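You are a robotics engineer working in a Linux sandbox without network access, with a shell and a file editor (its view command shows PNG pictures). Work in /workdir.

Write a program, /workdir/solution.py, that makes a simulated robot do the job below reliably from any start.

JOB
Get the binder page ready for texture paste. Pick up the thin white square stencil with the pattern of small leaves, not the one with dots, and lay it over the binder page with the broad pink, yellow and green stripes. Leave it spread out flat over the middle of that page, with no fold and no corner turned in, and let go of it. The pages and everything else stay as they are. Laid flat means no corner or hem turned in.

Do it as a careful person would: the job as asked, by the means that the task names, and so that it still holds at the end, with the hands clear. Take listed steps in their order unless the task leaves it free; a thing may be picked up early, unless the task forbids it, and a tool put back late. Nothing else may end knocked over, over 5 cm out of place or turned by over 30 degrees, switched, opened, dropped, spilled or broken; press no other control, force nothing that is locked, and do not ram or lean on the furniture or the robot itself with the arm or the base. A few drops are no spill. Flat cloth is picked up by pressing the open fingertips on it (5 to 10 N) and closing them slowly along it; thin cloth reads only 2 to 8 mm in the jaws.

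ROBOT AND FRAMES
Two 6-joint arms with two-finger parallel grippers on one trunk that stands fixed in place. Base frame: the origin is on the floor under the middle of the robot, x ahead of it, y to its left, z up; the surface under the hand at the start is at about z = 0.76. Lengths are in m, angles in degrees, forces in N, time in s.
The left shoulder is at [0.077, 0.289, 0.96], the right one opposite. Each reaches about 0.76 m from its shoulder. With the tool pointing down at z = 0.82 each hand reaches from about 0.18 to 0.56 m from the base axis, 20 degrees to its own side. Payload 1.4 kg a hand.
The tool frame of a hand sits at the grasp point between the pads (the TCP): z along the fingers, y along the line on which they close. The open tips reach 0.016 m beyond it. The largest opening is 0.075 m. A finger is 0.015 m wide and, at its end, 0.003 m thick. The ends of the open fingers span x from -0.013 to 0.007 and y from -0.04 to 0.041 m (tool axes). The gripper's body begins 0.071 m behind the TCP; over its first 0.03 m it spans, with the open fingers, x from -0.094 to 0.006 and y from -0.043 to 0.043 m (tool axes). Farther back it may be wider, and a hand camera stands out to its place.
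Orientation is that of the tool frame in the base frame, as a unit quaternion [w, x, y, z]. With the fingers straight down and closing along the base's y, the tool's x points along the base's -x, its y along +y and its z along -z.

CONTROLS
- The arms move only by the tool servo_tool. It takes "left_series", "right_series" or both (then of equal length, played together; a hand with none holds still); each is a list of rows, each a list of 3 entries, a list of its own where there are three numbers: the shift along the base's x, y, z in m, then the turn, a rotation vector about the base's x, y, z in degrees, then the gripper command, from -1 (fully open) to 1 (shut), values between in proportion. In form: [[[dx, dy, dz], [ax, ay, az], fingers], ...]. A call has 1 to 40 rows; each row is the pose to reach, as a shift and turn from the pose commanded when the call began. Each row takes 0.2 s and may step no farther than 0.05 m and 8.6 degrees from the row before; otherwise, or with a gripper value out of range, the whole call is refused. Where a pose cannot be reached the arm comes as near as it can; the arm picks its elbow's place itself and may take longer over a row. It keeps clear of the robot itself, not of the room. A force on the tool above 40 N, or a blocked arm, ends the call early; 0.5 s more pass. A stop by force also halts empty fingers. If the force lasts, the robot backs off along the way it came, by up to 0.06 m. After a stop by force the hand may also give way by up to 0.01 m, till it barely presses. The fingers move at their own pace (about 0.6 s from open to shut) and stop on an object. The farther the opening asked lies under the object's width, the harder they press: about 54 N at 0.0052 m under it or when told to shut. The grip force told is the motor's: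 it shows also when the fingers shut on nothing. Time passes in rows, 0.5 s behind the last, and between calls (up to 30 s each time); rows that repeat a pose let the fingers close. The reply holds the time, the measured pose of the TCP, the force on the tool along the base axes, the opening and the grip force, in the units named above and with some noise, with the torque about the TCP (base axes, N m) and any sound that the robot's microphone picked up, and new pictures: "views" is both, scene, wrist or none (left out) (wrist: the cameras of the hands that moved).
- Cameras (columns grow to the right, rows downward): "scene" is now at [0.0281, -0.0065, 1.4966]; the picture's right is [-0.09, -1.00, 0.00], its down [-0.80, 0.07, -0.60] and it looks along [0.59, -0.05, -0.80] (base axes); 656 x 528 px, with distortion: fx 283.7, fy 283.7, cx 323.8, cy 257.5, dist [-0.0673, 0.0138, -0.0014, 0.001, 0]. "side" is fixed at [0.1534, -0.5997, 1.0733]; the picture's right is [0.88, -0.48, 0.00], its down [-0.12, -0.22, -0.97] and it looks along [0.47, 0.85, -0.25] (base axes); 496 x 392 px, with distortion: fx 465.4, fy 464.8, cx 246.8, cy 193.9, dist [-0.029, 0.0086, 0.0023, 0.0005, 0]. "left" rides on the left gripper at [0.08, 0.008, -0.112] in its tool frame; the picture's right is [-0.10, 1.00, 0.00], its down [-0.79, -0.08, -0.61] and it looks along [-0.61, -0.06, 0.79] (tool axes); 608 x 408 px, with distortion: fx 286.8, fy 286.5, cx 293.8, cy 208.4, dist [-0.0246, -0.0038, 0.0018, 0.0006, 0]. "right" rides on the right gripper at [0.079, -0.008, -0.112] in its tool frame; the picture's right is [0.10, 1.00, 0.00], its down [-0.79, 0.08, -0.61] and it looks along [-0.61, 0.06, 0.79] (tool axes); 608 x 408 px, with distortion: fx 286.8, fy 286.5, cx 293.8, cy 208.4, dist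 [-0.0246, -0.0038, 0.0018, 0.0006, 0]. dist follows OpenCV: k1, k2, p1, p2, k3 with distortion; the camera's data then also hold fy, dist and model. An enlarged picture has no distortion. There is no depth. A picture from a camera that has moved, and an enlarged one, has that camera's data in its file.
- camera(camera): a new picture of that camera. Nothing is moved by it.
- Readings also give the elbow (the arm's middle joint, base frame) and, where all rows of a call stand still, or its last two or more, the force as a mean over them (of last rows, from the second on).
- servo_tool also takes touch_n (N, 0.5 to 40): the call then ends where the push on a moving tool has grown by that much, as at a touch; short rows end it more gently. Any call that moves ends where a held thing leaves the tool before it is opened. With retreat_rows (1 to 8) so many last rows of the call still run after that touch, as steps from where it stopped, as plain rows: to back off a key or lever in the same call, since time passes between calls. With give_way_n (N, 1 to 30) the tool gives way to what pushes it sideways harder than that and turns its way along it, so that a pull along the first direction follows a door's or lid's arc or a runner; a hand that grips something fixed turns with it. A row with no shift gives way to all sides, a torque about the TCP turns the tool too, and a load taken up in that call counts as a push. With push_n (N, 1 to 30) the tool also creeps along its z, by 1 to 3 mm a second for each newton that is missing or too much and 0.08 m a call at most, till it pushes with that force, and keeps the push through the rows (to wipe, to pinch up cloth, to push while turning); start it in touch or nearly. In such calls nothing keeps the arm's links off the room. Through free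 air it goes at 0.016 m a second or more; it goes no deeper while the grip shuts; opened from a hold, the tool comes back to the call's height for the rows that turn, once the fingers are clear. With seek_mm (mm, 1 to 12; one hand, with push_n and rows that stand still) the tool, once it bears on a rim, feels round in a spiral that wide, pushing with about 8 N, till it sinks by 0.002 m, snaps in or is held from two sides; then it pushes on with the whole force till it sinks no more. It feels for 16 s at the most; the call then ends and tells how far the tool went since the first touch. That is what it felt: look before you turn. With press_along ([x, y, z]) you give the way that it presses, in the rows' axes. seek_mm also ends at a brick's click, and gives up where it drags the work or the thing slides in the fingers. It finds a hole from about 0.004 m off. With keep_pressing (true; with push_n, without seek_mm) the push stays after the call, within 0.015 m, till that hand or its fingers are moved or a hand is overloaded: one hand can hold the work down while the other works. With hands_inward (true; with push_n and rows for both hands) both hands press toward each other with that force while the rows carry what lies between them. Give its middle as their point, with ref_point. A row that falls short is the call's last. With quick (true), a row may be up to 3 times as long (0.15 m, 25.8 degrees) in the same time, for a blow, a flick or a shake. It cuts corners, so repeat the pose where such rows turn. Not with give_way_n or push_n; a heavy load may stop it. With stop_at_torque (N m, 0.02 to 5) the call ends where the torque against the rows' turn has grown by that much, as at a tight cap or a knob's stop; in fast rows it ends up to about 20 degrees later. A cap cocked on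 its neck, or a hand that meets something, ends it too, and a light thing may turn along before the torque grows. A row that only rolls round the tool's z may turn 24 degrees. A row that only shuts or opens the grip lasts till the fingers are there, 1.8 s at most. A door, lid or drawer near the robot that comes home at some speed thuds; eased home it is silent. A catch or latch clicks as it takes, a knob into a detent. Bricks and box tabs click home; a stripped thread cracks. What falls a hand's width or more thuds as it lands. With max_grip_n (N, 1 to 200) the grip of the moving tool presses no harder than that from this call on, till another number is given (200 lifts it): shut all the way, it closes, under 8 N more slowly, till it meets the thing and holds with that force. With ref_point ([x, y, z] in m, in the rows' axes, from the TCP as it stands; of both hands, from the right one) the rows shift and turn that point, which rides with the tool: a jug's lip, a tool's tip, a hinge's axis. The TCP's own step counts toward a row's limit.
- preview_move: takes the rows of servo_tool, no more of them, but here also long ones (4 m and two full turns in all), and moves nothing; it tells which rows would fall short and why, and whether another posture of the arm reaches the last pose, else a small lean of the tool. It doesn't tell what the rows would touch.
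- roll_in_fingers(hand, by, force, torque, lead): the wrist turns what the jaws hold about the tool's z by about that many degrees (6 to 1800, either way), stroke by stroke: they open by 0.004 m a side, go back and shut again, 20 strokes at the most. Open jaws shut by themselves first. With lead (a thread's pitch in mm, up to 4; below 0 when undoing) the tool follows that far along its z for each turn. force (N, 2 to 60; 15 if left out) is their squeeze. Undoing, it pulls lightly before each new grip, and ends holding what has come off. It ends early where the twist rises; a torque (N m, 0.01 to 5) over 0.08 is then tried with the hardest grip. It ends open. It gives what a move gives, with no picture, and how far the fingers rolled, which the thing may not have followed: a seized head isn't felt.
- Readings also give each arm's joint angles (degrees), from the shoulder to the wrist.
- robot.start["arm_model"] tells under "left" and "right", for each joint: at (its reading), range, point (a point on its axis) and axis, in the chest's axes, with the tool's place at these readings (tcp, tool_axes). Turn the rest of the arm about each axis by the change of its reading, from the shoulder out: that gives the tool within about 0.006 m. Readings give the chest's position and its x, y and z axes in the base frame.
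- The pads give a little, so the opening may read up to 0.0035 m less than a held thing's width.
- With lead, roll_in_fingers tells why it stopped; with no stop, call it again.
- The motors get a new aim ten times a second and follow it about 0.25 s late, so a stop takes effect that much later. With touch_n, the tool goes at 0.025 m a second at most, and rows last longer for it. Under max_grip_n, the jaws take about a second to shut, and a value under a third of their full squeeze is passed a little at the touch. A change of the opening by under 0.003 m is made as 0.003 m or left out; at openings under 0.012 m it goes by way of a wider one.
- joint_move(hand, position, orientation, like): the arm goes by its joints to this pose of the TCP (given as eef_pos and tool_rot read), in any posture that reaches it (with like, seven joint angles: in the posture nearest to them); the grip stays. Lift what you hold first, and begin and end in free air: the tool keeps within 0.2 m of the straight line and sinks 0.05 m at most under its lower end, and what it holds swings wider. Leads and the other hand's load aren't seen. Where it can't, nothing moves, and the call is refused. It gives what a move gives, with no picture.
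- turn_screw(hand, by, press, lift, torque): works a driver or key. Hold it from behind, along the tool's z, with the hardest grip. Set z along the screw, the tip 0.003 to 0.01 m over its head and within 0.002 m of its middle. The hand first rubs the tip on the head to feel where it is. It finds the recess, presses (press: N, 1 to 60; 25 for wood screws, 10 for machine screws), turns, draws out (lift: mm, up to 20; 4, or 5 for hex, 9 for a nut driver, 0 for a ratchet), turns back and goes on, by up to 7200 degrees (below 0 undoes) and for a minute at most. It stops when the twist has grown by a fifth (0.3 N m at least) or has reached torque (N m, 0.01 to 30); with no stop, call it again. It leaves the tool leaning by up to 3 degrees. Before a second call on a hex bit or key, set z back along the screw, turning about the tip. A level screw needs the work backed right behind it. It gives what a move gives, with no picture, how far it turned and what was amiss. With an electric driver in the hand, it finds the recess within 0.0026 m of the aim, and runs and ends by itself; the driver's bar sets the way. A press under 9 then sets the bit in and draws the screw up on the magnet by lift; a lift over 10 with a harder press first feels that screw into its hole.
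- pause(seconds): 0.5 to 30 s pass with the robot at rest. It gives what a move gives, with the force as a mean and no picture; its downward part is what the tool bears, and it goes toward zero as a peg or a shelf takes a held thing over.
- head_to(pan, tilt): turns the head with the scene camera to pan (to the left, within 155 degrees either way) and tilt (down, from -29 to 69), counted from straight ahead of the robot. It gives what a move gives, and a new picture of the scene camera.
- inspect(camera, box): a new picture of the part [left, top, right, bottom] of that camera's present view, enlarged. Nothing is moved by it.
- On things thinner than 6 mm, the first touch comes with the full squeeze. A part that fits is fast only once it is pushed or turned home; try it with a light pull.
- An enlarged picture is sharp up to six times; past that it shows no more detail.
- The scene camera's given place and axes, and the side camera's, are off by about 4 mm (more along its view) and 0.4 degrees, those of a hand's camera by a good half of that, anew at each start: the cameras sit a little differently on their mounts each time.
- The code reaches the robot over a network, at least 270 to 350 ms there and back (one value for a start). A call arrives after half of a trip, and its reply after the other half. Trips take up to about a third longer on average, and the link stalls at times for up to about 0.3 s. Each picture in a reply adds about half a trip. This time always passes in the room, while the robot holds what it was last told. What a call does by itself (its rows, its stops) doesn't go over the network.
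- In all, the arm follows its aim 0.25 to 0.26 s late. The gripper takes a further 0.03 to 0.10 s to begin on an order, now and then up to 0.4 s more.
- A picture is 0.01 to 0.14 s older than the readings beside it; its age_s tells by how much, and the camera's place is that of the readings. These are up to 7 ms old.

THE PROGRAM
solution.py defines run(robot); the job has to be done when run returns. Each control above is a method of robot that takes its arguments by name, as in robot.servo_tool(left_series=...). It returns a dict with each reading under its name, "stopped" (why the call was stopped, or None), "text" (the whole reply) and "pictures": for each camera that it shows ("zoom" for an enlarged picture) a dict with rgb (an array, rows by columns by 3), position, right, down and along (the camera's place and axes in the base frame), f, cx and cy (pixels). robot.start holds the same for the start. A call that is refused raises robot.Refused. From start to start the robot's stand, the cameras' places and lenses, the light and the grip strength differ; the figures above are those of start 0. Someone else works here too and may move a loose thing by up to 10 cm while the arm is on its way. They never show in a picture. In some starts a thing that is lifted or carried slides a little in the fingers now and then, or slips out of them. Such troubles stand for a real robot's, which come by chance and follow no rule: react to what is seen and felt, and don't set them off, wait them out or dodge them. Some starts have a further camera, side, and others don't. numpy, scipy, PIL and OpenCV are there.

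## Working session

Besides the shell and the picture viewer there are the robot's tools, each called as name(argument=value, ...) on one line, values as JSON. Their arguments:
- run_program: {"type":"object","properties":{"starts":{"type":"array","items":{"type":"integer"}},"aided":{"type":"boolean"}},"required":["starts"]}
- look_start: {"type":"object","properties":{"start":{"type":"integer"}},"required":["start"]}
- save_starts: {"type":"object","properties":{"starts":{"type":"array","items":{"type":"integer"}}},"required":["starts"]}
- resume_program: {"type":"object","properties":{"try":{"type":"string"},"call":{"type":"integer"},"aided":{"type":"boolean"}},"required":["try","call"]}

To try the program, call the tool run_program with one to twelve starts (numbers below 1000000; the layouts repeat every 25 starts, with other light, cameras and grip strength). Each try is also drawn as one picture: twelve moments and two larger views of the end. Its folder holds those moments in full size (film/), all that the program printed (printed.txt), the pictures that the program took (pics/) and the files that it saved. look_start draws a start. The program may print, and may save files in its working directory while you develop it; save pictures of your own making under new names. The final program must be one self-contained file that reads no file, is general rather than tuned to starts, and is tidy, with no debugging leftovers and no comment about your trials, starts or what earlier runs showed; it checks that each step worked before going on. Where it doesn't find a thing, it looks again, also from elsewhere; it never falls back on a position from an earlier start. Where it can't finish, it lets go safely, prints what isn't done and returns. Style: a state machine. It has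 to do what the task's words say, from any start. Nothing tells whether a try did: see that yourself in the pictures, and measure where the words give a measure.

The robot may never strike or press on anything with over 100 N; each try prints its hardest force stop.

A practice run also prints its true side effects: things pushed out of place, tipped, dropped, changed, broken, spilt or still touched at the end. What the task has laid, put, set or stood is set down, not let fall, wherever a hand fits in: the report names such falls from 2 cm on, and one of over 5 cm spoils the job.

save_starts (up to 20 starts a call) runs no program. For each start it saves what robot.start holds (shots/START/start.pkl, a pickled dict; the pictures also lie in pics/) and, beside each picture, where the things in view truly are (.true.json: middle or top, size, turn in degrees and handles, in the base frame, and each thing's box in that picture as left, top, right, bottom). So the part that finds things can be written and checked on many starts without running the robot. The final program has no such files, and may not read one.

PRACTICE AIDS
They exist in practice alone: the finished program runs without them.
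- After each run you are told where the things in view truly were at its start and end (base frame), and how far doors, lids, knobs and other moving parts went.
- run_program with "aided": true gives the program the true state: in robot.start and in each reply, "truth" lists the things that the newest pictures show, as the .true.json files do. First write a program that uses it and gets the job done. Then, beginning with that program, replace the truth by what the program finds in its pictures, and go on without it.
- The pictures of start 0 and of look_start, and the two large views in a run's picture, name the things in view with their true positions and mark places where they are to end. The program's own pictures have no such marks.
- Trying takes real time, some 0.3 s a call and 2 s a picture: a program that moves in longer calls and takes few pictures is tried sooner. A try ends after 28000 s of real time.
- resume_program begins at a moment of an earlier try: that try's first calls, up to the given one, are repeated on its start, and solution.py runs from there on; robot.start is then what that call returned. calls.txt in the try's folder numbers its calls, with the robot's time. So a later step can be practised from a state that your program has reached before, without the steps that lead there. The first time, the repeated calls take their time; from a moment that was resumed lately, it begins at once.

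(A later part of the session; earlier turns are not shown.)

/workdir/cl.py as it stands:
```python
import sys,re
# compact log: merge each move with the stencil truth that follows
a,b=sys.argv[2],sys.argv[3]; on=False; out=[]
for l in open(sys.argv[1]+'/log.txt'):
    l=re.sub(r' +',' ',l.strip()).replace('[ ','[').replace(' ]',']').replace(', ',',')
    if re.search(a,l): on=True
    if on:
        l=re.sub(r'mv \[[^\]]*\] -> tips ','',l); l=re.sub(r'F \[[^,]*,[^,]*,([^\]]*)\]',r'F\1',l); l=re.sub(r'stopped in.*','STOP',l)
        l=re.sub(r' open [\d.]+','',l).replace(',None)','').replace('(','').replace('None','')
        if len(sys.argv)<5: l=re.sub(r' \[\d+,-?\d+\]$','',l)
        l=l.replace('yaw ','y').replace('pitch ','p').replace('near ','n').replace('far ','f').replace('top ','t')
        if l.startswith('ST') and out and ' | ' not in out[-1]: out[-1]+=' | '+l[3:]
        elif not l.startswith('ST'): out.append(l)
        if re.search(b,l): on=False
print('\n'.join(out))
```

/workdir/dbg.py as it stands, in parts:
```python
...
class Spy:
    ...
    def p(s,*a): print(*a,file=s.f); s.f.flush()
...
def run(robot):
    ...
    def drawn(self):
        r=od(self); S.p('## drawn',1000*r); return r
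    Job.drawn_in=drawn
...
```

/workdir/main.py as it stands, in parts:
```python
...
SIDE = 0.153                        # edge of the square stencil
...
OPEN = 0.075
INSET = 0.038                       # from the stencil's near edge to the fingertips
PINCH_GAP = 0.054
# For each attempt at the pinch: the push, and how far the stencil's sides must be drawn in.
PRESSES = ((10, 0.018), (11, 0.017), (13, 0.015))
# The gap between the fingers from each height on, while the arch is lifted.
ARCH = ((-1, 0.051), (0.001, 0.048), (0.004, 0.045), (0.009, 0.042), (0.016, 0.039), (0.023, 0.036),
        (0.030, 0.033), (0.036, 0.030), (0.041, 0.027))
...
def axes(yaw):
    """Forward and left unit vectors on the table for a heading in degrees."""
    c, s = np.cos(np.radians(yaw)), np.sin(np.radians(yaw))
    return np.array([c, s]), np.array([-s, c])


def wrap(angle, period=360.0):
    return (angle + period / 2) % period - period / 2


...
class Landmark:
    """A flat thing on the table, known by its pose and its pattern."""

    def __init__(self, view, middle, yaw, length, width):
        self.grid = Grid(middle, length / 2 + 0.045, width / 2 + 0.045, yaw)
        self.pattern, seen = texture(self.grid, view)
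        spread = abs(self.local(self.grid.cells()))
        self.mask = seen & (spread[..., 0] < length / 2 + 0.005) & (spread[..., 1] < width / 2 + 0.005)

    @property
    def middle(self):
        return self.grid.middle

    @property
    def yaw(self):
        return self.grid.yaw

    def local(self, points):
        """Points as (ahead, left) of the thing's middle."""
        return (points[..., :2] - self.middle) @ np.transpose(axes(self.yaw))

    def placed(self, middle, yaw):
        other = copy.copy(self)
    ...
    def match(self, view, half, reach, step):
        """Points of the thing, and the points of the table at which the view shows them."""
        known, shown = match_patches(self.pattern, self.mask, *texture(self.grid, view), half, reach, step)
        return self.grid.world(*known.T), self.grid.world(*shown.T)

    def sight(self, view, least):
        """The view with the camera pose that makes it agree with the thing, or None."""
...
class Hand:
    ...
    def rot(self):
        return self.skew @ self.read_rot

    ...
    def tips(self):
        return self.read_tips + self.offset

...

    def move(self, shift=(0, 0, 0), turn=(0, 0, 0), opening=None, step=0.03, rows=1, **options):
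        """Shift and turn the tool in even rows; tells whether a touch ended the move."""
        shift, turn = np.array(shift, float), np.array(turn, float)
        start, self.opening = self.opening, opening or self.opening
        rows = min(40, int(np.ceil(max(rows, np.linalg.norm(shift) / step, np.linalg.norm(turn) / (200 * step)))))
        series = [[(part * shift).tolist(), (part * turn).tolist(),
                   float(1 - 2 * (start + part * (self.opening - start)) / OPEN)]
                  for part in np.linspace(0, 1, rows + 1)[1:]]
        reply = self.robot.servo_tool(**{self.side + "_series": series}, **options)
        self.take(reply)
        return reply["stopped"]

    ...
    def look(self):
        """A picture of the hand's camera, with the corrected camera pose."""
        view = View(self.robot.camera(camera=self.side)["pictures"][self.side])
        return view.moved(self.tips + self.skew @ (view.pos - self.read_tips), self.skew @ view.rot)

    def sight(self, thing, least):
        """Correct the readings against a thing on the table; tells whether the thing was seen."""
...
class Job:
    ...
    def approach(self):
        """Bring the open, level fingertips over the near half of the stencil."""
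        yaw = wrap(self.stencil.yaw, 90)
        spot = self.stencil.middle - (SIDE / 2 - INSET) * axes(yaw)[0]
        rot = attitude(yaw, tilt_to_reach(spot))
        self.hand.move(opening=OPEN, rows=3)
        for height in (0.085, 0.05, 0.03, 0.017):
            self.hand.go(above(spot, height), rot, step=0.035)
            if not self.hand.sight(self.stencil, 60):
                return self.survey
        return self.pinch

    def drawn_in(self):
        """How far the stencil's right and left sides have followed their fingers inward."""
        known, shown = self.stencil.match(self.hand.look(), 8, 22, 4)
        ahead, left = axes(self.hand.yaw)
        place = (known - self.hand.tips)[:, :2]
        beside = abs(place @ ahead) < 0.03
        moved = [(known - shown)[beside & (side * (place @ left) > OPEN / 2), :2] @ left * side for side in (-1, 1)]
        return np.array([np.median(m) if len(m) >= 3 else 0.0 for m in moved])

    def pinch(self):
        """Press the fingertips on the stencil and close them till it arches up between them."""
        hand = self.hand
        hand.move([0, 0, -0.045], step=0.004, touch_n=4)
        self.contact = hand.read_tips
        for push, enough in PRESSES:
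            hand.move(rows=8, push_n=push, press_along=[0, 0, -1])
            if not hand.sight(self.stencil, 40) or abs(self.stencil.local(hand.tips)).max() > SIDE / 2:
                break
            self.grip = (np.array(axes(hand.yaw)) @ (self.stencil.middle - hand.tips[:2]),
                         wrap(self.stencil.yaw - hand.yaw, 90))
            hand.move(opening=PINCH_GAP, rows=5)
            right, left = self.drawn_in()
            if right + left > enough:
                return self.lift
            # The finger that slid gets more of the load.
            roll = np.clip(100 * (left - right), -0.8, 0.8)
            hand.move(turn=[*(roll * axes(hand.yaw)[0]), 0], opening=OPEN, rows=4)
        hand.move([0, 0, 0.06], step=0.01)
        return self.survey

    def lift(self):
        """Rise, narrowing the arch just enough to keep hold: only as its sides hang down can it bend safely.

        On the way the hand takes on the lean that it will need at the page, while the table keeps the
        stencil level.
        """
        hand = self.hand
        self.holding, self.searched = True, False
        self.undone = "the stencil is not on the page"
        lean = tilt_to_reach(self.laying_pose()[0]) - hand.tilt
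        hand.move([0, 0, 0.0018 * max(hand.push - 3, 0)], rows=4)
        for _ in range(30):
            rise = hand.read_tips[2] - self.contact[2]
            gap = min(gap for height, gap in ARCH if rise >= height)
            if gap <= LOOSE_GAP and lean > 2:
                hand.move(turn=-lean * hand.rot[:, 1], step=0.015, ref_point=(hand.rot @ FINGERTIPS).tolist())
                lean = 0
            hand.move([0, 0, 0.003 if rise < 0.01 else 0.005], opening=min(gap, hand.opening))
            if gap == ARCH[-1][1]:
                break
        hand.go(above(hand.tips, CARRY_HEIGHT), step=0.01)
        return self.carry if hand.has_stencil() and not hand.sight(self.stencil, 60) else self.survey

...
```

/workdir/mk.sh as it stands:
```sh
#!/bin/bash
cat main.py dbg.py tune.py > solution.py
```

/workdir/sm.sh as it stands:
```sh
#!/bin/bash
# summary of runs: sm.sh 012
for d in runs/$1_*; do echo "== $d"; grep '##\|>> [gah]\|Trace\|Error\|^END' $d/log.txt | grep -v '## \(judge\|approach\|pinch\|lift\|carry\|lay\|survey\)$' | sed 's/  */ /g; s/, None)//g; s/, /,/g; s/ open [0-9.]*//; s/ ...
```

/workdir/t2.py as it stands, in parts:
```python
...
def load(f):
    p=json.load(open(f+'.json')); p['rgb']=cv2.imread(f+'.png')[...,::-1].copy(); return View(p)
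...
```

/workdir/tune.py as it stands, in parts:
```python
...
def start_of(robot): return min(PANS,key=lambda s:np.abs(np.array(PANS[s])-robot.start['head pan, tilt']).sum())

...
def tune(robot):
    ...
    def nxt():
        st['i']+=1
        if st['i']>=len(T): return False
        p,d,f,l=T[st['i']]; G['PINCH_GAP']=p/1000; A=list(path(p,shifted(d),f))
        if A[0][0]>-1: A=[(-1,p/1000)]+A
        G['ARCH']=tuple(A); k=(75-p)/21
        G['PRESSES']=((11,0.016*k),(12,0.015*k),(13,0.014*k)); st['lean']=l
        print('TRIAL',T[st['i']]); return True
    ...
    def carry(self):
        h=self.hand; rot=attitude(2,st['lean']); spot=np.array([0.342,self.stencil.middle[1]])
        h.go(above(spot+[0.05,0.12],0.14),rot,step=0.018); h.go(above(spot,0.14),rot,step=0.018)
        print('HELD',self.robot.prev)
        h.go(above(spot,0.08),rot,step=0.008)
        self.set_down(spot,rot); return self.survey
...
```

```bash
cd /workdir && for d in runs/012_*; do echo $d $(grep -h 'inset' $d/log.txt); grep -h '>> after l' $d/log.txt | head -2 | sed 's/  */ /g; s/, /,/g' | cut -c1-120; grep -h 'ST' $d/log.txt | grep 'near 15' | awk 'NR>1' | grep -v 'cz \[0, 0, 0, 0\]' | head -1| sed 's/  */ /g; s/, /,/g' | cut -c1-100; done; python3 cl.py runs/014_start17 'TRIAL .57, 0, 30|TRIAL .57,0,30' '>> after lift' | cut -c1-130 | tail -19;  python3 cl.py runs/013_start10 '## pinch' '>> after lift' | cut -c1-130
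```

```text
runs/012_start4 ## inset 0.03 lean 0
 >> after lift ST [372,-248,126] yaw 3 pitch -4 near 35 far 111 cz [98,99,89,89] top 168 open 0.53 ([602,-84],None)
 ST [247,-430,1] yaw 176 pitch -2 near 152 far 153 cz [6,2,0,0] top 7 open 1.00 ([602,-84],None)
runs/012_start5 ## inset 0.03 lean 15
 >> after lift ST [355,-203,105] yaw 4 pitch -45 near 24 far 107 cz [136,135,30,34] top 184 open 0.42 ([602,-34],None)
 >> after lay ST [609,-29,2] yaw 1 pitch -1 near 152 far 153 cz [4,3,2,1] top 8 open 1.00 ([601,-37],None)
 ST [609,-29,2] yaw 1 pitch -1 near 152 far 153 cz [4,3,2,1] top 8 open 1.00 ([601,-37],None)
runs/012_start6 ## inset 0.038 lean 0
 >> after lift ST [374,-152,124] yaw 3 pitch -2 near 43 far 108 cz [99,91,86,94] top 162 open 0.51 ([602,16],None)
 >> after lay ST [615,23,2] yaw 1 pitch -2 near 152 far 153 cz [8,4,2,1] top 9 open 1.00 ([598,4],None)
 ST [615,23,2] yaw 1 pitch -2 near 152 far 153 cz [8,4,2,1] top 9 open 1.00 ([598,4],None)
runs/012_start7 ## inset 0.038 lean 15
 >> after lift ST [374,-248,119] yaw 3 pitch -1 near 39 far 112 cz [92,86,79,94] top 158 open 0.51 ([602,-84],None)
 >> after lay ST [606,-86,2] yaw 5 pitch -2 near 152 far 152 cz [8,6,2,1] top 10 open 1.00 ([602,-84],None)
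 ST [606,-86,2] yaw 5 pitch -2 near 152 far 152 cz [8,6,2,1] top 10 open 1.00 ([602,-84],None)
runs/012_start8 ## inset 0.022 lean 0
 >> after lift ST [356,-200,96] yaw 5 pitch -43 near 35 far 119 cz [129,121,21,29] top 173 open 0.49 ([602,-34],None)
 ST [237,-420,1] yaw -0 pitch -1 near 152 far 153 cz [2,3,0,1] top 5 open 1.00 ([602,-34],None)
runs/012_start9 ## inset 0.022 lean 15
 >> after lift ST [354,-250,100] yaw 5 pitch -40 near 31 far 118 cz [129,121,27,35] top 176 open 0.51 ([602,-84],None)
 >> after lay ST [613,-84,1] yaw 0 pitch -1 near 152 far 152 cz [3,4,2,1] top 5 open 1.00 ([602,-84],None)
 ST [613,-84,1] yaw 0 pitch -1 near 152 far 152 cz [3,4,2,1] top 5 open 1.00 ([602,-84],None)
## lift
141 [345.3 -200.8 1.4] [1. 0.1 0.6] F2.8 w 56.2 1.0 | [386,-198,5] y2 p1 n128 f152 cz [0,0,2,1] t26
142 [344.3 -201. 2.5] [1.1 -0.2 0.6] F1.9 w 49.4 1.4 | [385,-198,7] y1 p1 n118 f151 cz [0,0,2,1] t30
143 [344. -200.8 2.6] [1.1 -0.2 0.6] F1.1 w 49.4 1.7
144 [341.6 -201.4 4.] [1. -0.7 0.4] F-0.6 w 49.4 0.7 | [383,-199,7] y2 p0 n118 f150 cz [0,0,1,1] t31
145 [341.2 -201.8 6.1] [1. -0.8 0.4] F-1.6 w 47.8 0.0 | [383,-198,2] y2 p-2 n151 f152 cz [3,7,0,0] t11
146 [340.4 -202.1 8.2] [1. -0.9 0.5] F-2.0 w 44.8 0.0
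147 [339.4 -202. 10.7] [1.1 -0.9 0.3] F-2.7 w 44.8 0.0
148 [338.3 -202.4 14.3] [1.1 -1.4 0.2] F-3.6 w 44.8 0.1
149 [338.5 -202.3 19.3] [1.2 -1.3 0.1] F-1.6 w 41.8 0.0
150 [340.2 -202.1 24.5] [1.1 -1. 0.1] F-1.9 w 38.9 0.1
151 [338.5 -202.4 29.1] [1.1 -1.3 -0.] F-2.2 w 38.9 0.0
152 [342.9 -203.1 32.4] [0.7 23.7 0.7] F-0.5 w 38.9 0.0
153 [342.1 -203.5 35.6] [0.5 23.8 0.7] F-3.4 w 35.9 0.0
154 [339.6 -204.3 40.] [0.7 23.6 0.7] F-2.4 w 32.9 0.1
155 [339.7 -204.2 44.4] [0.7 23.4 0.6] F-1.9 w 30.0 0.1
156 [341.2 -204.5 139.7] [0.6 23.4 0.6] F-2.5 w 30.0 0.0
157 flaps False
>> after lift ST [383,-198,2] y2 p-2 n151 f152 cz [3,7,0,0] t11
## pinch
16 [343.4 -202.5 0.1] [2.2 -0.1 -0.] F1.3 w 75.0 0.1 STOP
17 [344.1 -202.2 -1.2] [2.2 0.2 0.1] F10.9 w 75.0 0.0
18 sight True [343.6 -201.6 -0.] [2.2 0.1 -0.] off [0.2 -3. 0.6]
19 [343.8 -201.5 -0.] [2.2 0.1 -0.2] F12.0 w 52.8 2.6 | [380,-200,5] y2 p1 n128 f151 cz [0,0,2,2] t22
## drawn [8.6 10.]
>> grip [36.9 0.1] 0.3
## lift
21 [343.6 -201.5 1.9] [2.2 0.1 -0.2] F1.9 w 52.8 1.5 | [380,-200,5] y2 p0 n127 f152 cz [0,0,1,1] t25
22 [343.1 -201.7 2.7] [2.2 -0. -0.2] F0.6 w 49.8 0.9 | [379,-200,6] y2 p1 n123 f151 cz [0,0,2,1] t28
23 [342.5 -201.6 3.8] [2.2 -0.1 -0.2] F-1.4 w 47.1 1.0 | [379,-200,7] y2 p0 n118 f150 cz [0,0,1,1] t30
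24 [341.3 -202.4 5.8] [2.2 -0.5 -0.3] F-1.4 w 47.1 0.6 | [377,-201,8] y2 p0 n117 f149 cz [0,0,1,1] t32
25 [341.2 -202.2 8.6] [2.2 -0.5 -0.3] F-1.3 w 44.1 0.8 | [377,-200,10] y2 p0 n111 f147 cz [0,0,1,1] t36
26 [340.5 -202.3 11.] [2.2 -0.5 -0.3] F-4.2 w 44.1 1.3 | [377,-201,12] y2 p0 n111 f147 cz [0,0,1,1] t38
27 [339.9 -203.2 14.2] [2.1 -0.6 -0.3] F-1.6 w 41.4 0.8 | [376,-201,15] y2 p1 n104 f142 cz [0,0,2,2] t40
28 [339.7 -202.9 18.8] [2.2 -0.6 -0.3] F-1.4 w 41.4 1.0 | [375,-201,18] y2 p0 n100 f137 cz [0,0,0,0] t44
29 [339.9 -202.8 23.8] [2.2 -0.7 -0.3] F-2.0 w 38.4 0.6 | [375,-200,21] y3 p0 n91 f134 cz [0,0,0,0] t51
30 [339.8 -203. 28.6] [2.2 -0.8 -0.3] F-2.4 w 38.4 0.3 | [375,-200,24] y3 p0 n82 f133 cz [0,0,0,0] t57
31 [342.9 -201.8 32.] [2.6 27.4 1.] F-0.7 w 38.4 0.7 | [378,-200,23] y4 p0 n85 f134 cz [0,0,0,0] t55
32 [342.2 -201.5 36.4] [2.7 27.6 1.1] F-2.3 w 34.5 0.1 | [378,-199,26] y4 p0 n73 f127 cz [0,0,0,0] t60
33 [340.2 -202.3 39.2] [3. 27.4 0.4] F-3.0 w 31.5 0.4 | [376,-200,28] y4 p0 n62 f122 cz [0,0,0,0] t64
34 [340.5 -202.2 45.] [3. 27.4 0.4] F-2.8 w 28.5 0.4 | [376,-200,32] y4 p0 n41 f114 cz [0,1,0,2] t70
35 [339.7 -202.5 48.8] [3. 27.3 0.5] F-3.3 w 25.8 0.7 | [375,-200,35] y4 p-1 n33 f108 cz [3,5,2,3] t74
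36 [340.8 -202.4 139.8] [3. 27.3 0.5] F-3.5 w 25.8 0.4 | [376,-200,126] y4 p-1 n34 f108 cz [94,96,93,94] t165
37 flaps True
38 sight False [340.8 -202.4 139.8] [3. 27.3 0.5] off [0.2 -3. 0.6]
>> after lift ST [376,-200,126] y4 p-1 n34 f108 cz [94,96,93,94] t165
```

```bash
cd /workdir && cp main.py main_v2.py && python3 - <<'E'
s=open('main.py').read()
def rep(a,b):
    global s
    assert s.count(a)==1,a
    s=s.replace(a,b)
def between(a,b,new):
    global s
    i=s.index(a); j=s.index(b,i); s=s[:i]+new+s[j:]
between('# For each attempt at the pinch','# The gap between','PRESS = 10\n')
rep('''    def move(self, shift=(0, 0, 0)''','''    @property
    def roll(self):
        """By how much the left finger is the higher one."""
        return np.degrees(np.arcsin(self.rot[2, 1]))

    def move(self, shift=(0, 0, 0)''')
between('    def drawn_in(self):','    def lift(self):','''    def drawn_in(self):
        """By how much the stencil's sides have come closer to each other, following the fingers."""
        known, shown = self.stencil.match(self.hand.look(), 8, 22, 4)
        ahead, left = axes(self.hand.yaw)
        place = (known - self.hand.tips)[:, :2]
        beside = abs(place @ ahead) < 0.03
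        moved = [(known - shown)[beside & (side * (place @ left) > OPEN / 2), :2] @ left * side for side in (-1, 1)]
        return sum(np.percentile(m, 75) for m in moved if len(m) >= 3)

    def press(self):
        """Set both fingertips on the stencil with an even load."""
        hand = self.hand
        hand.move([0, 0, -0.045], step=0.004, touch_n=4)
        self.contact = hand.read_tips
        for _ in range(3):
            hand.move(rows=8, push_n=PRESS, press_along=[0, 0, -1])
            if not hand.sight(self.stencil, 40) or abs(self.stencil.local(hand.tips)).max() > SIDE / 2 - 0.01:
                break
            if abs(hand.roll) < 0.8:
                return self.pinch
            hand.move(turn=[*(-hand.roll * axes(hand.yaw)[0]), 0], rows=2)
        return self.back_off

    def ease(self):
        """Take the load off the fingertips; the soft arm hardly rises with that."""
        self.hand.move([0, 0, 0.0018 * max(self.hand.push - 3, 0)], rows=4)

    def pinch(self):
        """Close the fingertips along the stencil till it arches up between them."""
        hand = self.hand
        self.grip = (np.array(axes(hand.yaw)) @ (self.stencil.middle - hand.tips[:2]),
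                     wrap(self.stencil.yaw - hand.yaw, 90))
        hand.move(opening=PINCH_GAP, rows=5)
        arched = self.drawn_in() > 0.005
        self.ease()
        return self.lift if arched else self.back_off

''')
rep("        hand.move([0, 0, 0.0018 * max(hand.push - 3, 0)], rows=4)\n","")
rep("        return self.pinch\n\n    def drawn_in","        return self.press\n\n    def drawn_in")
open('main.py','w').write(s)
d=open('dbg.py').read().replace("S.p('## drawn',1000*r)","S.p('## drawn %.1f'%(1000*r))")
open('dbg.py','w').write(d)
t=open('tune.py').read()
i=t.index('    T={13'); j=t.index('    st={')
t=t[:i]+'''    T=[(57,6,33,0),(57,3,33,0),(57,3,30,0),(54,3,30,0),(54,0,30,0),(54,0,27,0)]
    G['INSET']={19:0.016,21:0.021,22:0.026}[s]
'''+t[j:]
t=t.replace("        G['PRESSES']=((11,0.016*k),(12,0.015*k),(13,0.014*k)); st['lean']=l","        st['lean']=l")
t=t.replace("spot=np.array([0.342,","spot=np.array([0.304+INSET,")
open('tune.py','w').write(t)
E
./mk.sh; python3 -c "import solution"
```

```text
(no output)
```

run_program(starts=[19,21,22], aided=true)

```text
start 19: the program ran to its end; ended at 347 s after 228 calls; force stops 0; side effects: none; picture: runs/015_start19/film.png
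truly, at the start (base frame, m): leaf stencil middle [0.38, -0.2, 0.76], its own corners [[0.3, -0.127, 0.76], [0.307, -0.28, 0.76], [0.46, -0.273, 0.76], [0.453, -0.12, 0.76]], 100% lying open; spot of the striped binder page top [0.602, -0.034, 0.76], turned -90.0 degrees; tall verse card middle [0.32, -0.4, 0.76], its own corners [[0.263, -0.382, 0.76], [0.288, -0.45, 0.76], [0.377, -0.418, 0.76], [0.352, -0.35, 0.76]], 100% lying open; paste spatula middle [0.542, -0.372, 0.769], turned 6.0 degrees; rainbow binder page middle [0.605, -0.179, 0.761], its own corners [[0.5, -0.106, 0.761], [0.5, -0.252, 0.761], [0.71, -0.252, 0.761], [0.71, -0.106, 0.761]], 100% lying open; ink blending tool middle [0.47, -0.45, 0.797], turned -90.0 degrees; jar lid middle [0.535, 0.123, 0.809], turned -78.0 degrees; heart print wing cutout middle [0.45, 0.231, 0.761], its own corners [[0.435, 0.252, 0.76], [0.426, 0.22, 0.761], [0.463, 0.197, 0.765], [0.477, 0.257, 0.76]], 100% lying open; texture paste jar middle [0.535, 0.123, 0.786], turned -78.0 degrees; small lace butterfly middle [0.465, 0.24, 0.762], its own corners [[0.441, 0.26, 0.761], [0.441, 0.22, 0.762], [0.486, 0.211, 0.763], [0.491, 0.265, 0.761]], 100% lying open; striped binder page middle [0.602, -0.034, 0.761], its own corners [[0.495, 0.037, 0.761], [0.5, -0.111, 0.762], [0.709, -0.104, 0.761], [0.704, 0.044, 0.761]], 100% lying open; seven-leaf sprig cutout middle [0.459, 0.258, 0.762], its own corners [[0.432, 0.276, 0.763], [0.441, 0.25, 0.762], [0.477, 0.241, 0.762], [0.486, 0.263, 0.762]], 100% lying open; long rose cutout middle [0.484, 0.248, 0.761], its own corners [[0.443, 0.276, 0.761], [0.471, 0.231, 0.761], [0.53, 0.226, 0.761], [0.466, 0.281, 0.761]], 100% lying open; thin-veined lace butterfly middle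 [0.493, 0.252, 0.762], its own corners [[0.472, 0.272, 0.763], [0.472, 0.237, 0.763], [0.513, 0.223, 0.762], [0.504, 0.285, 0.762]], 100% lying open; spotted lace butterfly middle [0.496, 0.252, 0.763], its own corners [[0.474, 0.272, 0.763], [0.474, 0.232, 0.763], [0.515, 0.214, 0.763], [0.515, 0.29, 0.763]], 100% lying open; narrow heart print cutout middle [0.502, 0.251, 0.76], its own corners [[0.477, 0.271, 0.76], [0.491, 0.223, 0.76], [0.504, 0.223, 0.76], [0.54, 0.262, 0.76]], 100% lying open
truly, at the end (base frame, m): leaf stencil middle [0.385, -0.209, 0.761], its own corners [[0.304, -0.138, 0.765], [0.314, -0.289, 0.77], [0.466, -0.28, 0.76], [0.456, -0.128, 0.76]], 100% lying open; spot of the striped binder page top [0.602, -0.034, 0.76], turned -90.0 degrees; tall verse card middle [0.32, -0.4, 0.76], its own corners [[0.263, -0.382, 0.76], [0.288, -0.45, 0.76], [0.377, -0.418, 0.76], [0.352, -0.35, 0.76]], 100% lying open; ink blending tool middle [0.47, -0.45, 0.797], turned -90.0 degrees; coral ink pad lid middle [0.462, -0.532, 0.773], turned -97.0 degrees; coral ink pad middle [0.462, -0.532, 0.767], turned -97.0 degrees; kraft card middle [0.5, 0.41, 0.761], its own corners [[0.452, 0.451, 0.761], [0.446, 0.376, 0.761], [0.548, 0.369, 0.761], [0.554, 0.444, 0.761]], 100% lying open; paste spatula middle [0.542, -0.372, 0.769], turned 6.0 degrees; teal ink pad lid middle [0.457, -0.631, 0.773], turned -85.0 degrees; seven-leaf sprig cutout middle [0.459, 0.258, 0.762], its own corners [[0.432, 0.276, 0.763], [0.441, 0.25, 0.762], [0.477, 0.241, 0.762], [0.486, 0.263, 0.762]], 100% lying open; teal ink pad middle [0.457, -0.631, 0.767], turned -85.0 degrees; heart print wing cutout middle [0.45, 0.231, 0.761], its own corners [[0.435, 0.252, 0.76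], [0.426, 0.22, 0.761], [0.463, 0.197, 0.765], [0.477, 0.257, 0.76]], 100% lying open; small lace butterfly middle [0.465, 0.24, 0.762], its own corners [[0.441, 0.26, 0.761], [0.441, 0.22, 0.762], [0.486, 0.211, 0.763], [0.491, 0.265, 0.761]], 100% lying open; blank binder page middle [0.54, 0.555, 0.76], its own corners [[0.434, 0.627, 0.76], [0.436, 0.479, 0.76], [0.646, 0.483, 0.76], [0.644, 0.631, 0.76]], 100% lying open; long rose cutout middle [0.484, 0.248, 0.761], its own corners [[0.443, 0.276, 0.761], [0.471, 0.231, 0.761], [0.53, 0.226, 0.761], [0.466, 0.281, 0.761]], 100% lying open; thin-veined lace butterfly middle [0.493, 0.252, 0.762], its own corners [[0.472, 0.272, 0.763], [0.472, 0.237, 0.763], [0.513, 0.223, 0.762], [0.504, 0.285, 0.762]], 100% lying open

start 21: the program ran to its end; ended at 325 s after 229 calls; force stops 0; side effects: none; picture: runs/015_start21/film.png
truly, at the start (base frame, m): leaf stencil middle [0.38, -0.2, 0.76], its own corners [[0.3, -0.127, 0.76], [0.307, -0.28, 0.76], [0.46, -0.273, 0.76], [0.453, -0.12, 0.76]], 100% lying open; spot of the striped binder page top [0.602, -0.034, 0.76], turned -90.0 degrees; jar lid middle [0.535, 0.123, 0.809], turned -78.0 degrees; heart print wing cutout middle [0.45, 0.231, 0.761], its own corners [[0.435, 0.252, 0.76], [0.426, 0.22, 0.761], [0.463, 0.197, 0.765], [0.477, 0.257, 0.76]], 100% lying open; texture paste jar middle [0.535, 0.123, 0.786], turned -78.0 degrees; small lace butterfly middle [0.465, 0.24, 0.762], its own corners [[0.441, 0.26, 0.761], [0.441, 0.22, 0.762], [0.486, 0.211, 0.763], [0.491, 0.264, 0.761]], 100% lying open; seven-leaf sprig cutout middle [0.459, 0.258, 0.762], its own corners [[0.432, 0.276, 0.763], [0.441, 0.249, 0.762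], [0.477, 0.241, 0.762], [0.486, 0.263, 0.762]], 100% lying open; long rose cutout middle [0.484, 0.248, 0.761], its own corners [[0.443, 0.276, 0.761], [0.471, 0.231, 0.761], [0.53, 0.226, 0.761], [0.466, 0.281, 0.761]], 100% lying open; thin-veined lace butterfly middle [0.493, 0.252, 0.762], its own corners [[0.473, 0.272, 0.763], [0.473, 0.236, 0.763], [0.513, 0.223, 0.762], [0.504, 0.285, 0.762]], 100% lying open; spotted lace butterfly middle [0.496, 0.252, 0.763], its own corners [[0.474, 0.272, 0.763], [0.474, 0.232, 0.763], [0.515, 0.214, 0.763], [0.515, 0.29, 0.763]], 100% lying open; narrow heart print cutout middle [0.502, 0.25, 0.76], its own corners [[0.478, 0.271, 0.76], [0.491, 0.223, 0.76], [0.504, 0.223, 0.76], [0.54, 0.262, 0.76]], 100% lying open; long-winged lace butterfly middle [0.514, 0.263, 0.761], its own corners [[0.491, 0.28, 0.761], [0.496, 0.24, 0.762], [0.538, 0.24, 0.761], [0.529, 0.293, 0.762]], 100% lying open; word strip middle [0.557, 0.201, 0.762], its own corners [[0.51, 0.224, 0.761], [0.601, 0.171, 0.76], [0.605, 0.178, 0.76], [0.514, 0.231, 0.761]], 100% lying open; tall verse card middle [0.32, -0.4, 0.76], its own corners [[0.263, -0.382, 0.76], [0.288, -0.45, 0.76], [0.377, -0.418, 0.76], [0.352, -0.35, 0.76]], 100% lying open; wide rose spray cutout middle [0.577, 0.193, 0.761], its own corners [[0.554, 0.219, 0.761], [0.558, 0.175, 0.76], [0.593, 0.158, 0.762], [0.598, 0.205, 0.76]], 100% lying open; rainbow binder page middle [0.605, -0.179, 0.761], its own corners [[0.5, -0.106, 0.761], [0.5, -0.252, 0.761], [0.71, -0.252, 0.761], [0.71, -0.107, 0.761]], 100% lying open
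truly, at the end (base frame, m): leaf stencil middle [0.383, -0.191, 0.761], its own corners [[0.302, -0.12, 0.767], [0.312, -0.271, 0.769], [0.464, -0.262, 0.76], [0.454, -0.11, 0.76]], 100% lying open; spot of the striped binder page top [0.602, -0.034, 0.76], turned -90.0 degrees; tall verse card middle [0.32, -0.4, 0.76], its own corners [[0.263, -0.382, 0.76], [0.288, -0.45, 0.76], [0.377, -0.418, 0.76], [0.352, -0.35, 0.76]], 100% lying open; ink blending tool middle [0.47, -0.45, 0.797], turned -90.0 degrees; coral ink pad lid middle [0.462, -0.532, 0.773], turned -97.0 degrees; coral ink pad middle [0.462, -0.532, 0.767], turned -97.0 degrees; kraft card middle [0.5, 0.41, 0.761], its own corners [[0.452, 0.451, 0.761], [0.447, 0.376, 0.761], [0.548, 0.368, 0.761], [0.554, 0.444, 0.761]], 100% lying open; paste spatula middle [0.541, -0.372, 0.769], turned 6.0 degrees; teal ink pad lid middle [0.457, -0.631, 0.773], turned -85.0 degrees; seven-leaf sprig cutout middle [0.459, 0.258, 0.762], its own corners [[0.432, 0.276, 0.763], [0.441, 0.249, 0.762], [0.477, 0.241, 0.762], [0.486, 0.263, 0.762]], 100% lying open; teal ink pad middle [0.457, -0.631, 0.767], turned -85.0 degrees; heart print wing cutout middle [0.45, 0.231, 0.761], its own corners [[0.435, 0.252, 0.76], [0.426, 0.22, 0.761], [0.463, 0.197, 0.765], [0.477, 0.257, 0.76]], 100% lying open; small lace butterfly middle [0.465, 0.24, 0.762], its own corners [[0.441, 0.26, 0.761], [0.441, 0.22, 0.762], [0.486, 0.211, 0.763], [0.491, 0.264, 0.761]], 100% lying open; long rose cutout middle [0.484, 0.248, 0.761], its own corners [[0.443, 0.276, 0.761], [0.471, 0.231, 0.761], [0.53, 0.226, 0.761], [0.466, 0.281, 0.761]], 100% lying open; thin-veined lace butterfly middle [0.493, 0.252, 0.762], its own corners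 [[0.473, 0.272, 0.763], [0.473, 0.236, 0.763], [0.513, 0.223, 0.762], [0.504, 0.285, 0.762]], 100% lying open; spotted lace butterfly middle [0.496, 0.252, 0.763], its own corners [[0.474, 0.272, 0.763], [0.474, 0.232, 0.763], [0.515, 0.214, 0.763], [0.515, 0.29, 0.763]], 100% lying open

start 22: the program ran to its end; ended at 376 s after 262 calls; force stops 0; side effects: none; picture: runs/015_start22/film.png
truly, at the start (base frame, m): leaf stencil middle [0.38, -0.2, 0.76], its own corners [[0.3, -0.127, 0.76], [0.307, -0.28, 0.76], [0.46, -0.273, 0.76], [0.453, -0.12, 0.76]], 100% lying open; spot of the striped binder page top [0.602, -0.034, 0.76], turned -90.0 degrees; jar lid middle [0.535, 0.123, 0.809], turned -78.0 degrees; heart print wing cutout middle [0.45, 0.231, 0.761], its own corners [[0.435, 0.252, 0.76], [0.426, 0.22, 0.761], [0.463, 0.197, 0.765], [0.477, 0.257, 0.76]], 100% lying open; texture paste jar middle [0.535, 0.123, 0.786], turned -78.0 degrees; small lace butterfly middle [0.465, 0.24, 0.762], its own corners [[0.441, 0.26, 0.761], [0.441, 0.22, 0.762], [0.486, 0.211, 0.763], [0.491, 0.264, 0.761]], 100% lying open; seven-leaf sprig cutout middle [0.459, 0.258, 0.762], its own corners [[0.432, 0.276, 0.763], [0.441, 0.249, 0.762], [0.477, 0.241, 0.762], [0.486, 0.263, 0.762]], 100% lying open; long rose cutout middle [0.484, 0.248, 0.761], its own corners [[0.443, 0.276, 0.761], [0.471, 0.231, 0.761], [0.53, 0.226, 0.761], [0.466, 0.281, 0.761]], 100% lying open; thin-veined lace butterfly middle [0.493, 0.252, 0.762], its own corners [[0.473, 0.272, 0.763], [0.473, 0.236, 0.763], [0.513, 0.223, 0.762], [0.504, 0.285, 0.762]], 100% lying open; spotted lace butterfly middle [0.496, 0.252, 0.763], its own corners [[0.474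, 0.272, 0.763], [0.474, 0.232, 0.763], [0.515, 0.214, 0.763], [0.515, 0.29, 0.763]], 100% lying open; narrow heart print cutout middle [0.502, 0.25, 0.76], its own corners [[0.478, 0.271, 0.76], [0.491, 0.223, 0.76], [0.504, 0.223, 0.76], [0.54, 0.262, 0.76]], 100% lying open; long-winged lace butterfly middle [0.514, 0.263, 0.761], its own corners [[0.491, 0.28, 0.761], [0.496, 0.24, 0.762], [0.538, 0.24, 0.761], [0.529, 0.293, 0.762]], 100% lying open; word strip middle [0.557, 0.201, 0.762], its own corners [[0.51, 0.224, 0.761], [0.601, 0.171, 0.76], [0.605, 0.178, 0.76], [0.514, 0.231, 0.761]], 100% lying open; tall verse card middle [0.32, -0.4, 0.76], its own corners [[0.263, -0.382, 0.76], [0.288, -0.45, 0.76], [0.377, -0.418, 0.76], [0.352, -0.35, 0.76]], 100% lying open; wide rose spray cutout middle [0.577, 0.193, 0.761], its own corners [[0.554, 0.219, 0.761], [0.558, 0.175, 0.76], [0.593, 0.158, 0.762], [0.598, 0.205, 0.76]], 100% lying open; striped binder page middle [0.602, -0.034, 0.761], its own corners [[0.495, 0.037, 0.761], [0.5, -0.111, 0.762], [0.709, -0.104, 0.761], [0.704, 0.044, 0.761]], 100% lying open
truly, at the end (base frame, m): leaf stencil middle [0.372, -0.19, 0.762], its own corners [[0.291, -0.119, 0.764], [0.301, -0.27, 0.767], [0.453, -0.261, 0.76], [0.443, -0.108, 0.76]], 100% lying open; spot of the striped binder page top [0.602, -0.034, 0.76], turned -90.0 degrees; tall verse card middle [0.32, -0.4, 0.76], its own corners [[0.263, -0.382, 0.76], [0.288, -0.45, 0.76], [0.377, -0.418, 0.76], [0.352, -0.35, 0.76]], 100% lying open; ink blending tool middle [0.47, -0.45, 0.797], turned -90.0 degrees; coral ink pad lid middle [0.462, -0.532, 0.773], turned -97.0 degrees; coral ink pad middle [0.462, -0.532, 0.767], turned -97.0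 degrees; kraft card middle [0.5, 0.41, 0.761], its own corners [[0.452, 0.451, 0.761], [0.447, 0.376, 0.761], [0.548, 0.368, 0.761], [0.554, 0.444, 0.761]], 100% lying open; paste spatula middle [0.541, -0.372, 0.769], turned 6.0 degrees; teal ink pad lid middle [0.457, -0.631, 0.773], turned -85.0 degrees; seven-leaf sprig cutout middle [0.459, 0.258, 0.762], its own corners [[0.432, 0.276, 0.763], [0.441, 0.249, 0.762], [0.477, 0.241, 0.762], [0.486, 0.263, 0.762]], 100% lying open; teal ink pad middle [0.457, -0.631, 0.767], turned -85.0 degrees; heart print wing cutout middle [0.45, 0.231, 0.761], its own corners [[0.435, 0.252, 0.76], [0.426, 0.22, 0.761], [0.463, 0.197, 0.765], [0.477, 0.257, 0.76]], 100% lying open; small lace butterfly middle [0.465, 0.24, 0.762], its own corners [[0.441, 0.26, 0.761], [0.441, 0.22, 0.762], [0.486, 0.211, 0.763], [0.491, 0.264, 0.761]], 100% lying open; blank binder page middle [0.54, 0.555, 0.76], its own corners [[0.434, 0.627, 0.76], [0.436, 0.479, 0.76], [0.646, 0.483, 0.76], [0.644, 0.631, 0.76]], 100% lying open; long rose cutout middle [0.484, 0.248, 0.761], its own corners [[0.443, 0.276, 0.761], [0.471, 0.231, 0.761], [0.53, 0.226, 0.761], [0.466, 0.281, 0.761]], 100% lying open; thin-veined lace butterfly middle [0.493, 0.252, 0.762], its own corners [[0.473, 0.272, 0.763], [0.473, 0.236, 0.763], [0.513, 0.223, 0.762], [0.504, 0.285, 0.762]], 100% lying open
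```

```bash
cd /workdir && ./sm.sh 015 80 | grep -v '## survey\|## press\|after lift\|held\|^END\|grip' | sed 's/\[602,-[0-9]*\]//; s/\[602,[0-9]*\]//'
```

```text
== runs/015_start19
## RES ST [380,-200,0] y3 p0 n153 f153 cz [0,0,0,0] t0 None
## TRIAL 57,6,33,0)
## drawn 23.8
## RES ST [381,-204,1] y3 p-1 n151 f152 cz [1,5,0,0] t5 
## TRIAL 57,3,33,0)
## drawn 19.1
## RES ST [380,-206,1] y4 p-2 n152 f153 cz [3,6,0,0] t6 
## TRIAL 57,3,30,0)
## drawn 25.3
## RES ST [379,-209,1] y5 p-2 n152 f152 cz [5,8,0,0] t8 
## TRIAL 54,3,30,0)
## drawn 24.4
## RES ST [380,-213,1] y6 p-2 n152 f153 cz [5,8,0,0] t8 
## TRIAL 54,0,30,0)
## drawn 25.5
## HELD ST [365,-209,93] y4 p-31 n49 f126 cz [109,103,27,35] t162 
## RES ST [387,-210,1] y4 p-3 n151 f152 cz [5,10,1,0] t10 
## TRIAL 54,0,27,0)
## drawn 31.6
## HELD ST [376,-206,123] y2 p-3 n37 f116 cz [96,95,86,91] t165 
## RES ST [385,-209,1] y4 p-3 n151 f152 cz [5,10,0,0] t10 
== runs/015_start21
## RES ST [380,-200,0] y3 p0 n153 f153 cz [0,0,0,0] t0 None
## TRIAL 57,6,33,0)
## drawn 17.4
## RES ST [381,-202,0] y3 p0 n152 f153 cz [0,0,0,0] t0 
## TRIAL 57,3,33,0)
## drawn 14.0
## RES ST [381,-199,0] y2 p0 n152 f152 cz [0,0,0,0] t0 
## TRIAL 57,3,30,0)
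## drawn 28.1
## RES ST [381,-197,1] y2 p-2 n152 f152 cz [8,5,0,0] t8 
## TRIAL 54,3,30,0)
## drawn 22.0
## RES ST [384,-194,1] y1 p-3 n151 f152 cz [9,7,0,0] t9 
## TRIAL 54,0,30,0)
## drawn 24.9
## HELD ST [339,-183,82] y5 p-56 n44 f127 cz [131,126,2,12] t163 
## RES ST [384,-193,1] y1 p-3 n151 f152 cz [7,8,0,0] t8 
## TRIAL 54,0,27,0)
## drawn 24.9
## HELD ST [351,-182,93] y3 p-43 n37 f121 cz [126,118,19,26] t170 
## RES ST [383,-191,1] y4 p-3 n151 f152 cz [7,9,0,0] t9 
== runs/015_start22
## RES ST [380,-200,0] y3 p0 n153 f153 cz [0,0,0,0] t0 None
## TRIAL 57,6,33,0)
## drawn 18.7
## RES ST [380,-202,0] y4 p0 n152 f153 cz [0,0,0,0] t0 
## TRIAL 57,3,33,0)
## drawn 18.3
## HELD ST [352,-194,100] y3 p-42 n37 f118 cz [129,127,27,33] t177 
## RES ST [374,-201,0] y2 p0 n152 f153 cz [0,0,0,0] t0 
## TRIAL 57,3,30,0)
## drawn 18.8
## HELD ST [358,-195,108] y3 p-24 n41 f120 cz [116,107,46,56] t172 
## RES ST [376,-197,1] y3 p-1 n152 f153 cz [3,2,0,0] t7 
## TRIAL 54,3,30,0)
## drawn 24.2
## HELD ST [350,-191,100] y4 p-45 n32 f113 cz [132,130,25,30] t178 
## RES ST [375,-195,1] y3 p-1 n151 f152 cz [3,4,0,0] t9 
## TRIAL 54,0,30,0)
## drawn 24.2
## HELD ST [352,-188,97] y3 p-47 n32 f115 cz [131,130,21,26] t176 
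## RES ST [374,-191,1] y3 p-2 n152 f152 cz [4,5,0,0] t10 
## TRIAL 54,0,27,0)
## drawn 24.1
## HELD ST [366,-185,126] y2 p-4 n37 f113 cz [101,98,87,94] t169 
## RES ST [372,-190,2] y4 p-2 n151 f153 cz [4,7,0,0] t12 
```

```bash
cd /workdir
cp tune.py tune_trials.py; python3 - <<'E'
t=open('tune.py').read().split('\ndef path')[0]
t+='''
def tune(robot):
    G=globals(); s=start_of(robot)
    G['INSET'],final={0:(0.030,33),1:(0.030,33),2:(0.038,33),3:(0.038,33),4:(0.045,33),5:(0.045,33)}[s]
    G['ARCH']=tuple(a for a in ARCH if a[1]>final/1000-0.001); G['CARRY_HEIGHT']=0.165
    print('inset',INSET,'final',final)
'''
open('tune.py','w').write(t)
E
./mk.sh; python3 -c "import solution"
```

```text
(no output)
```

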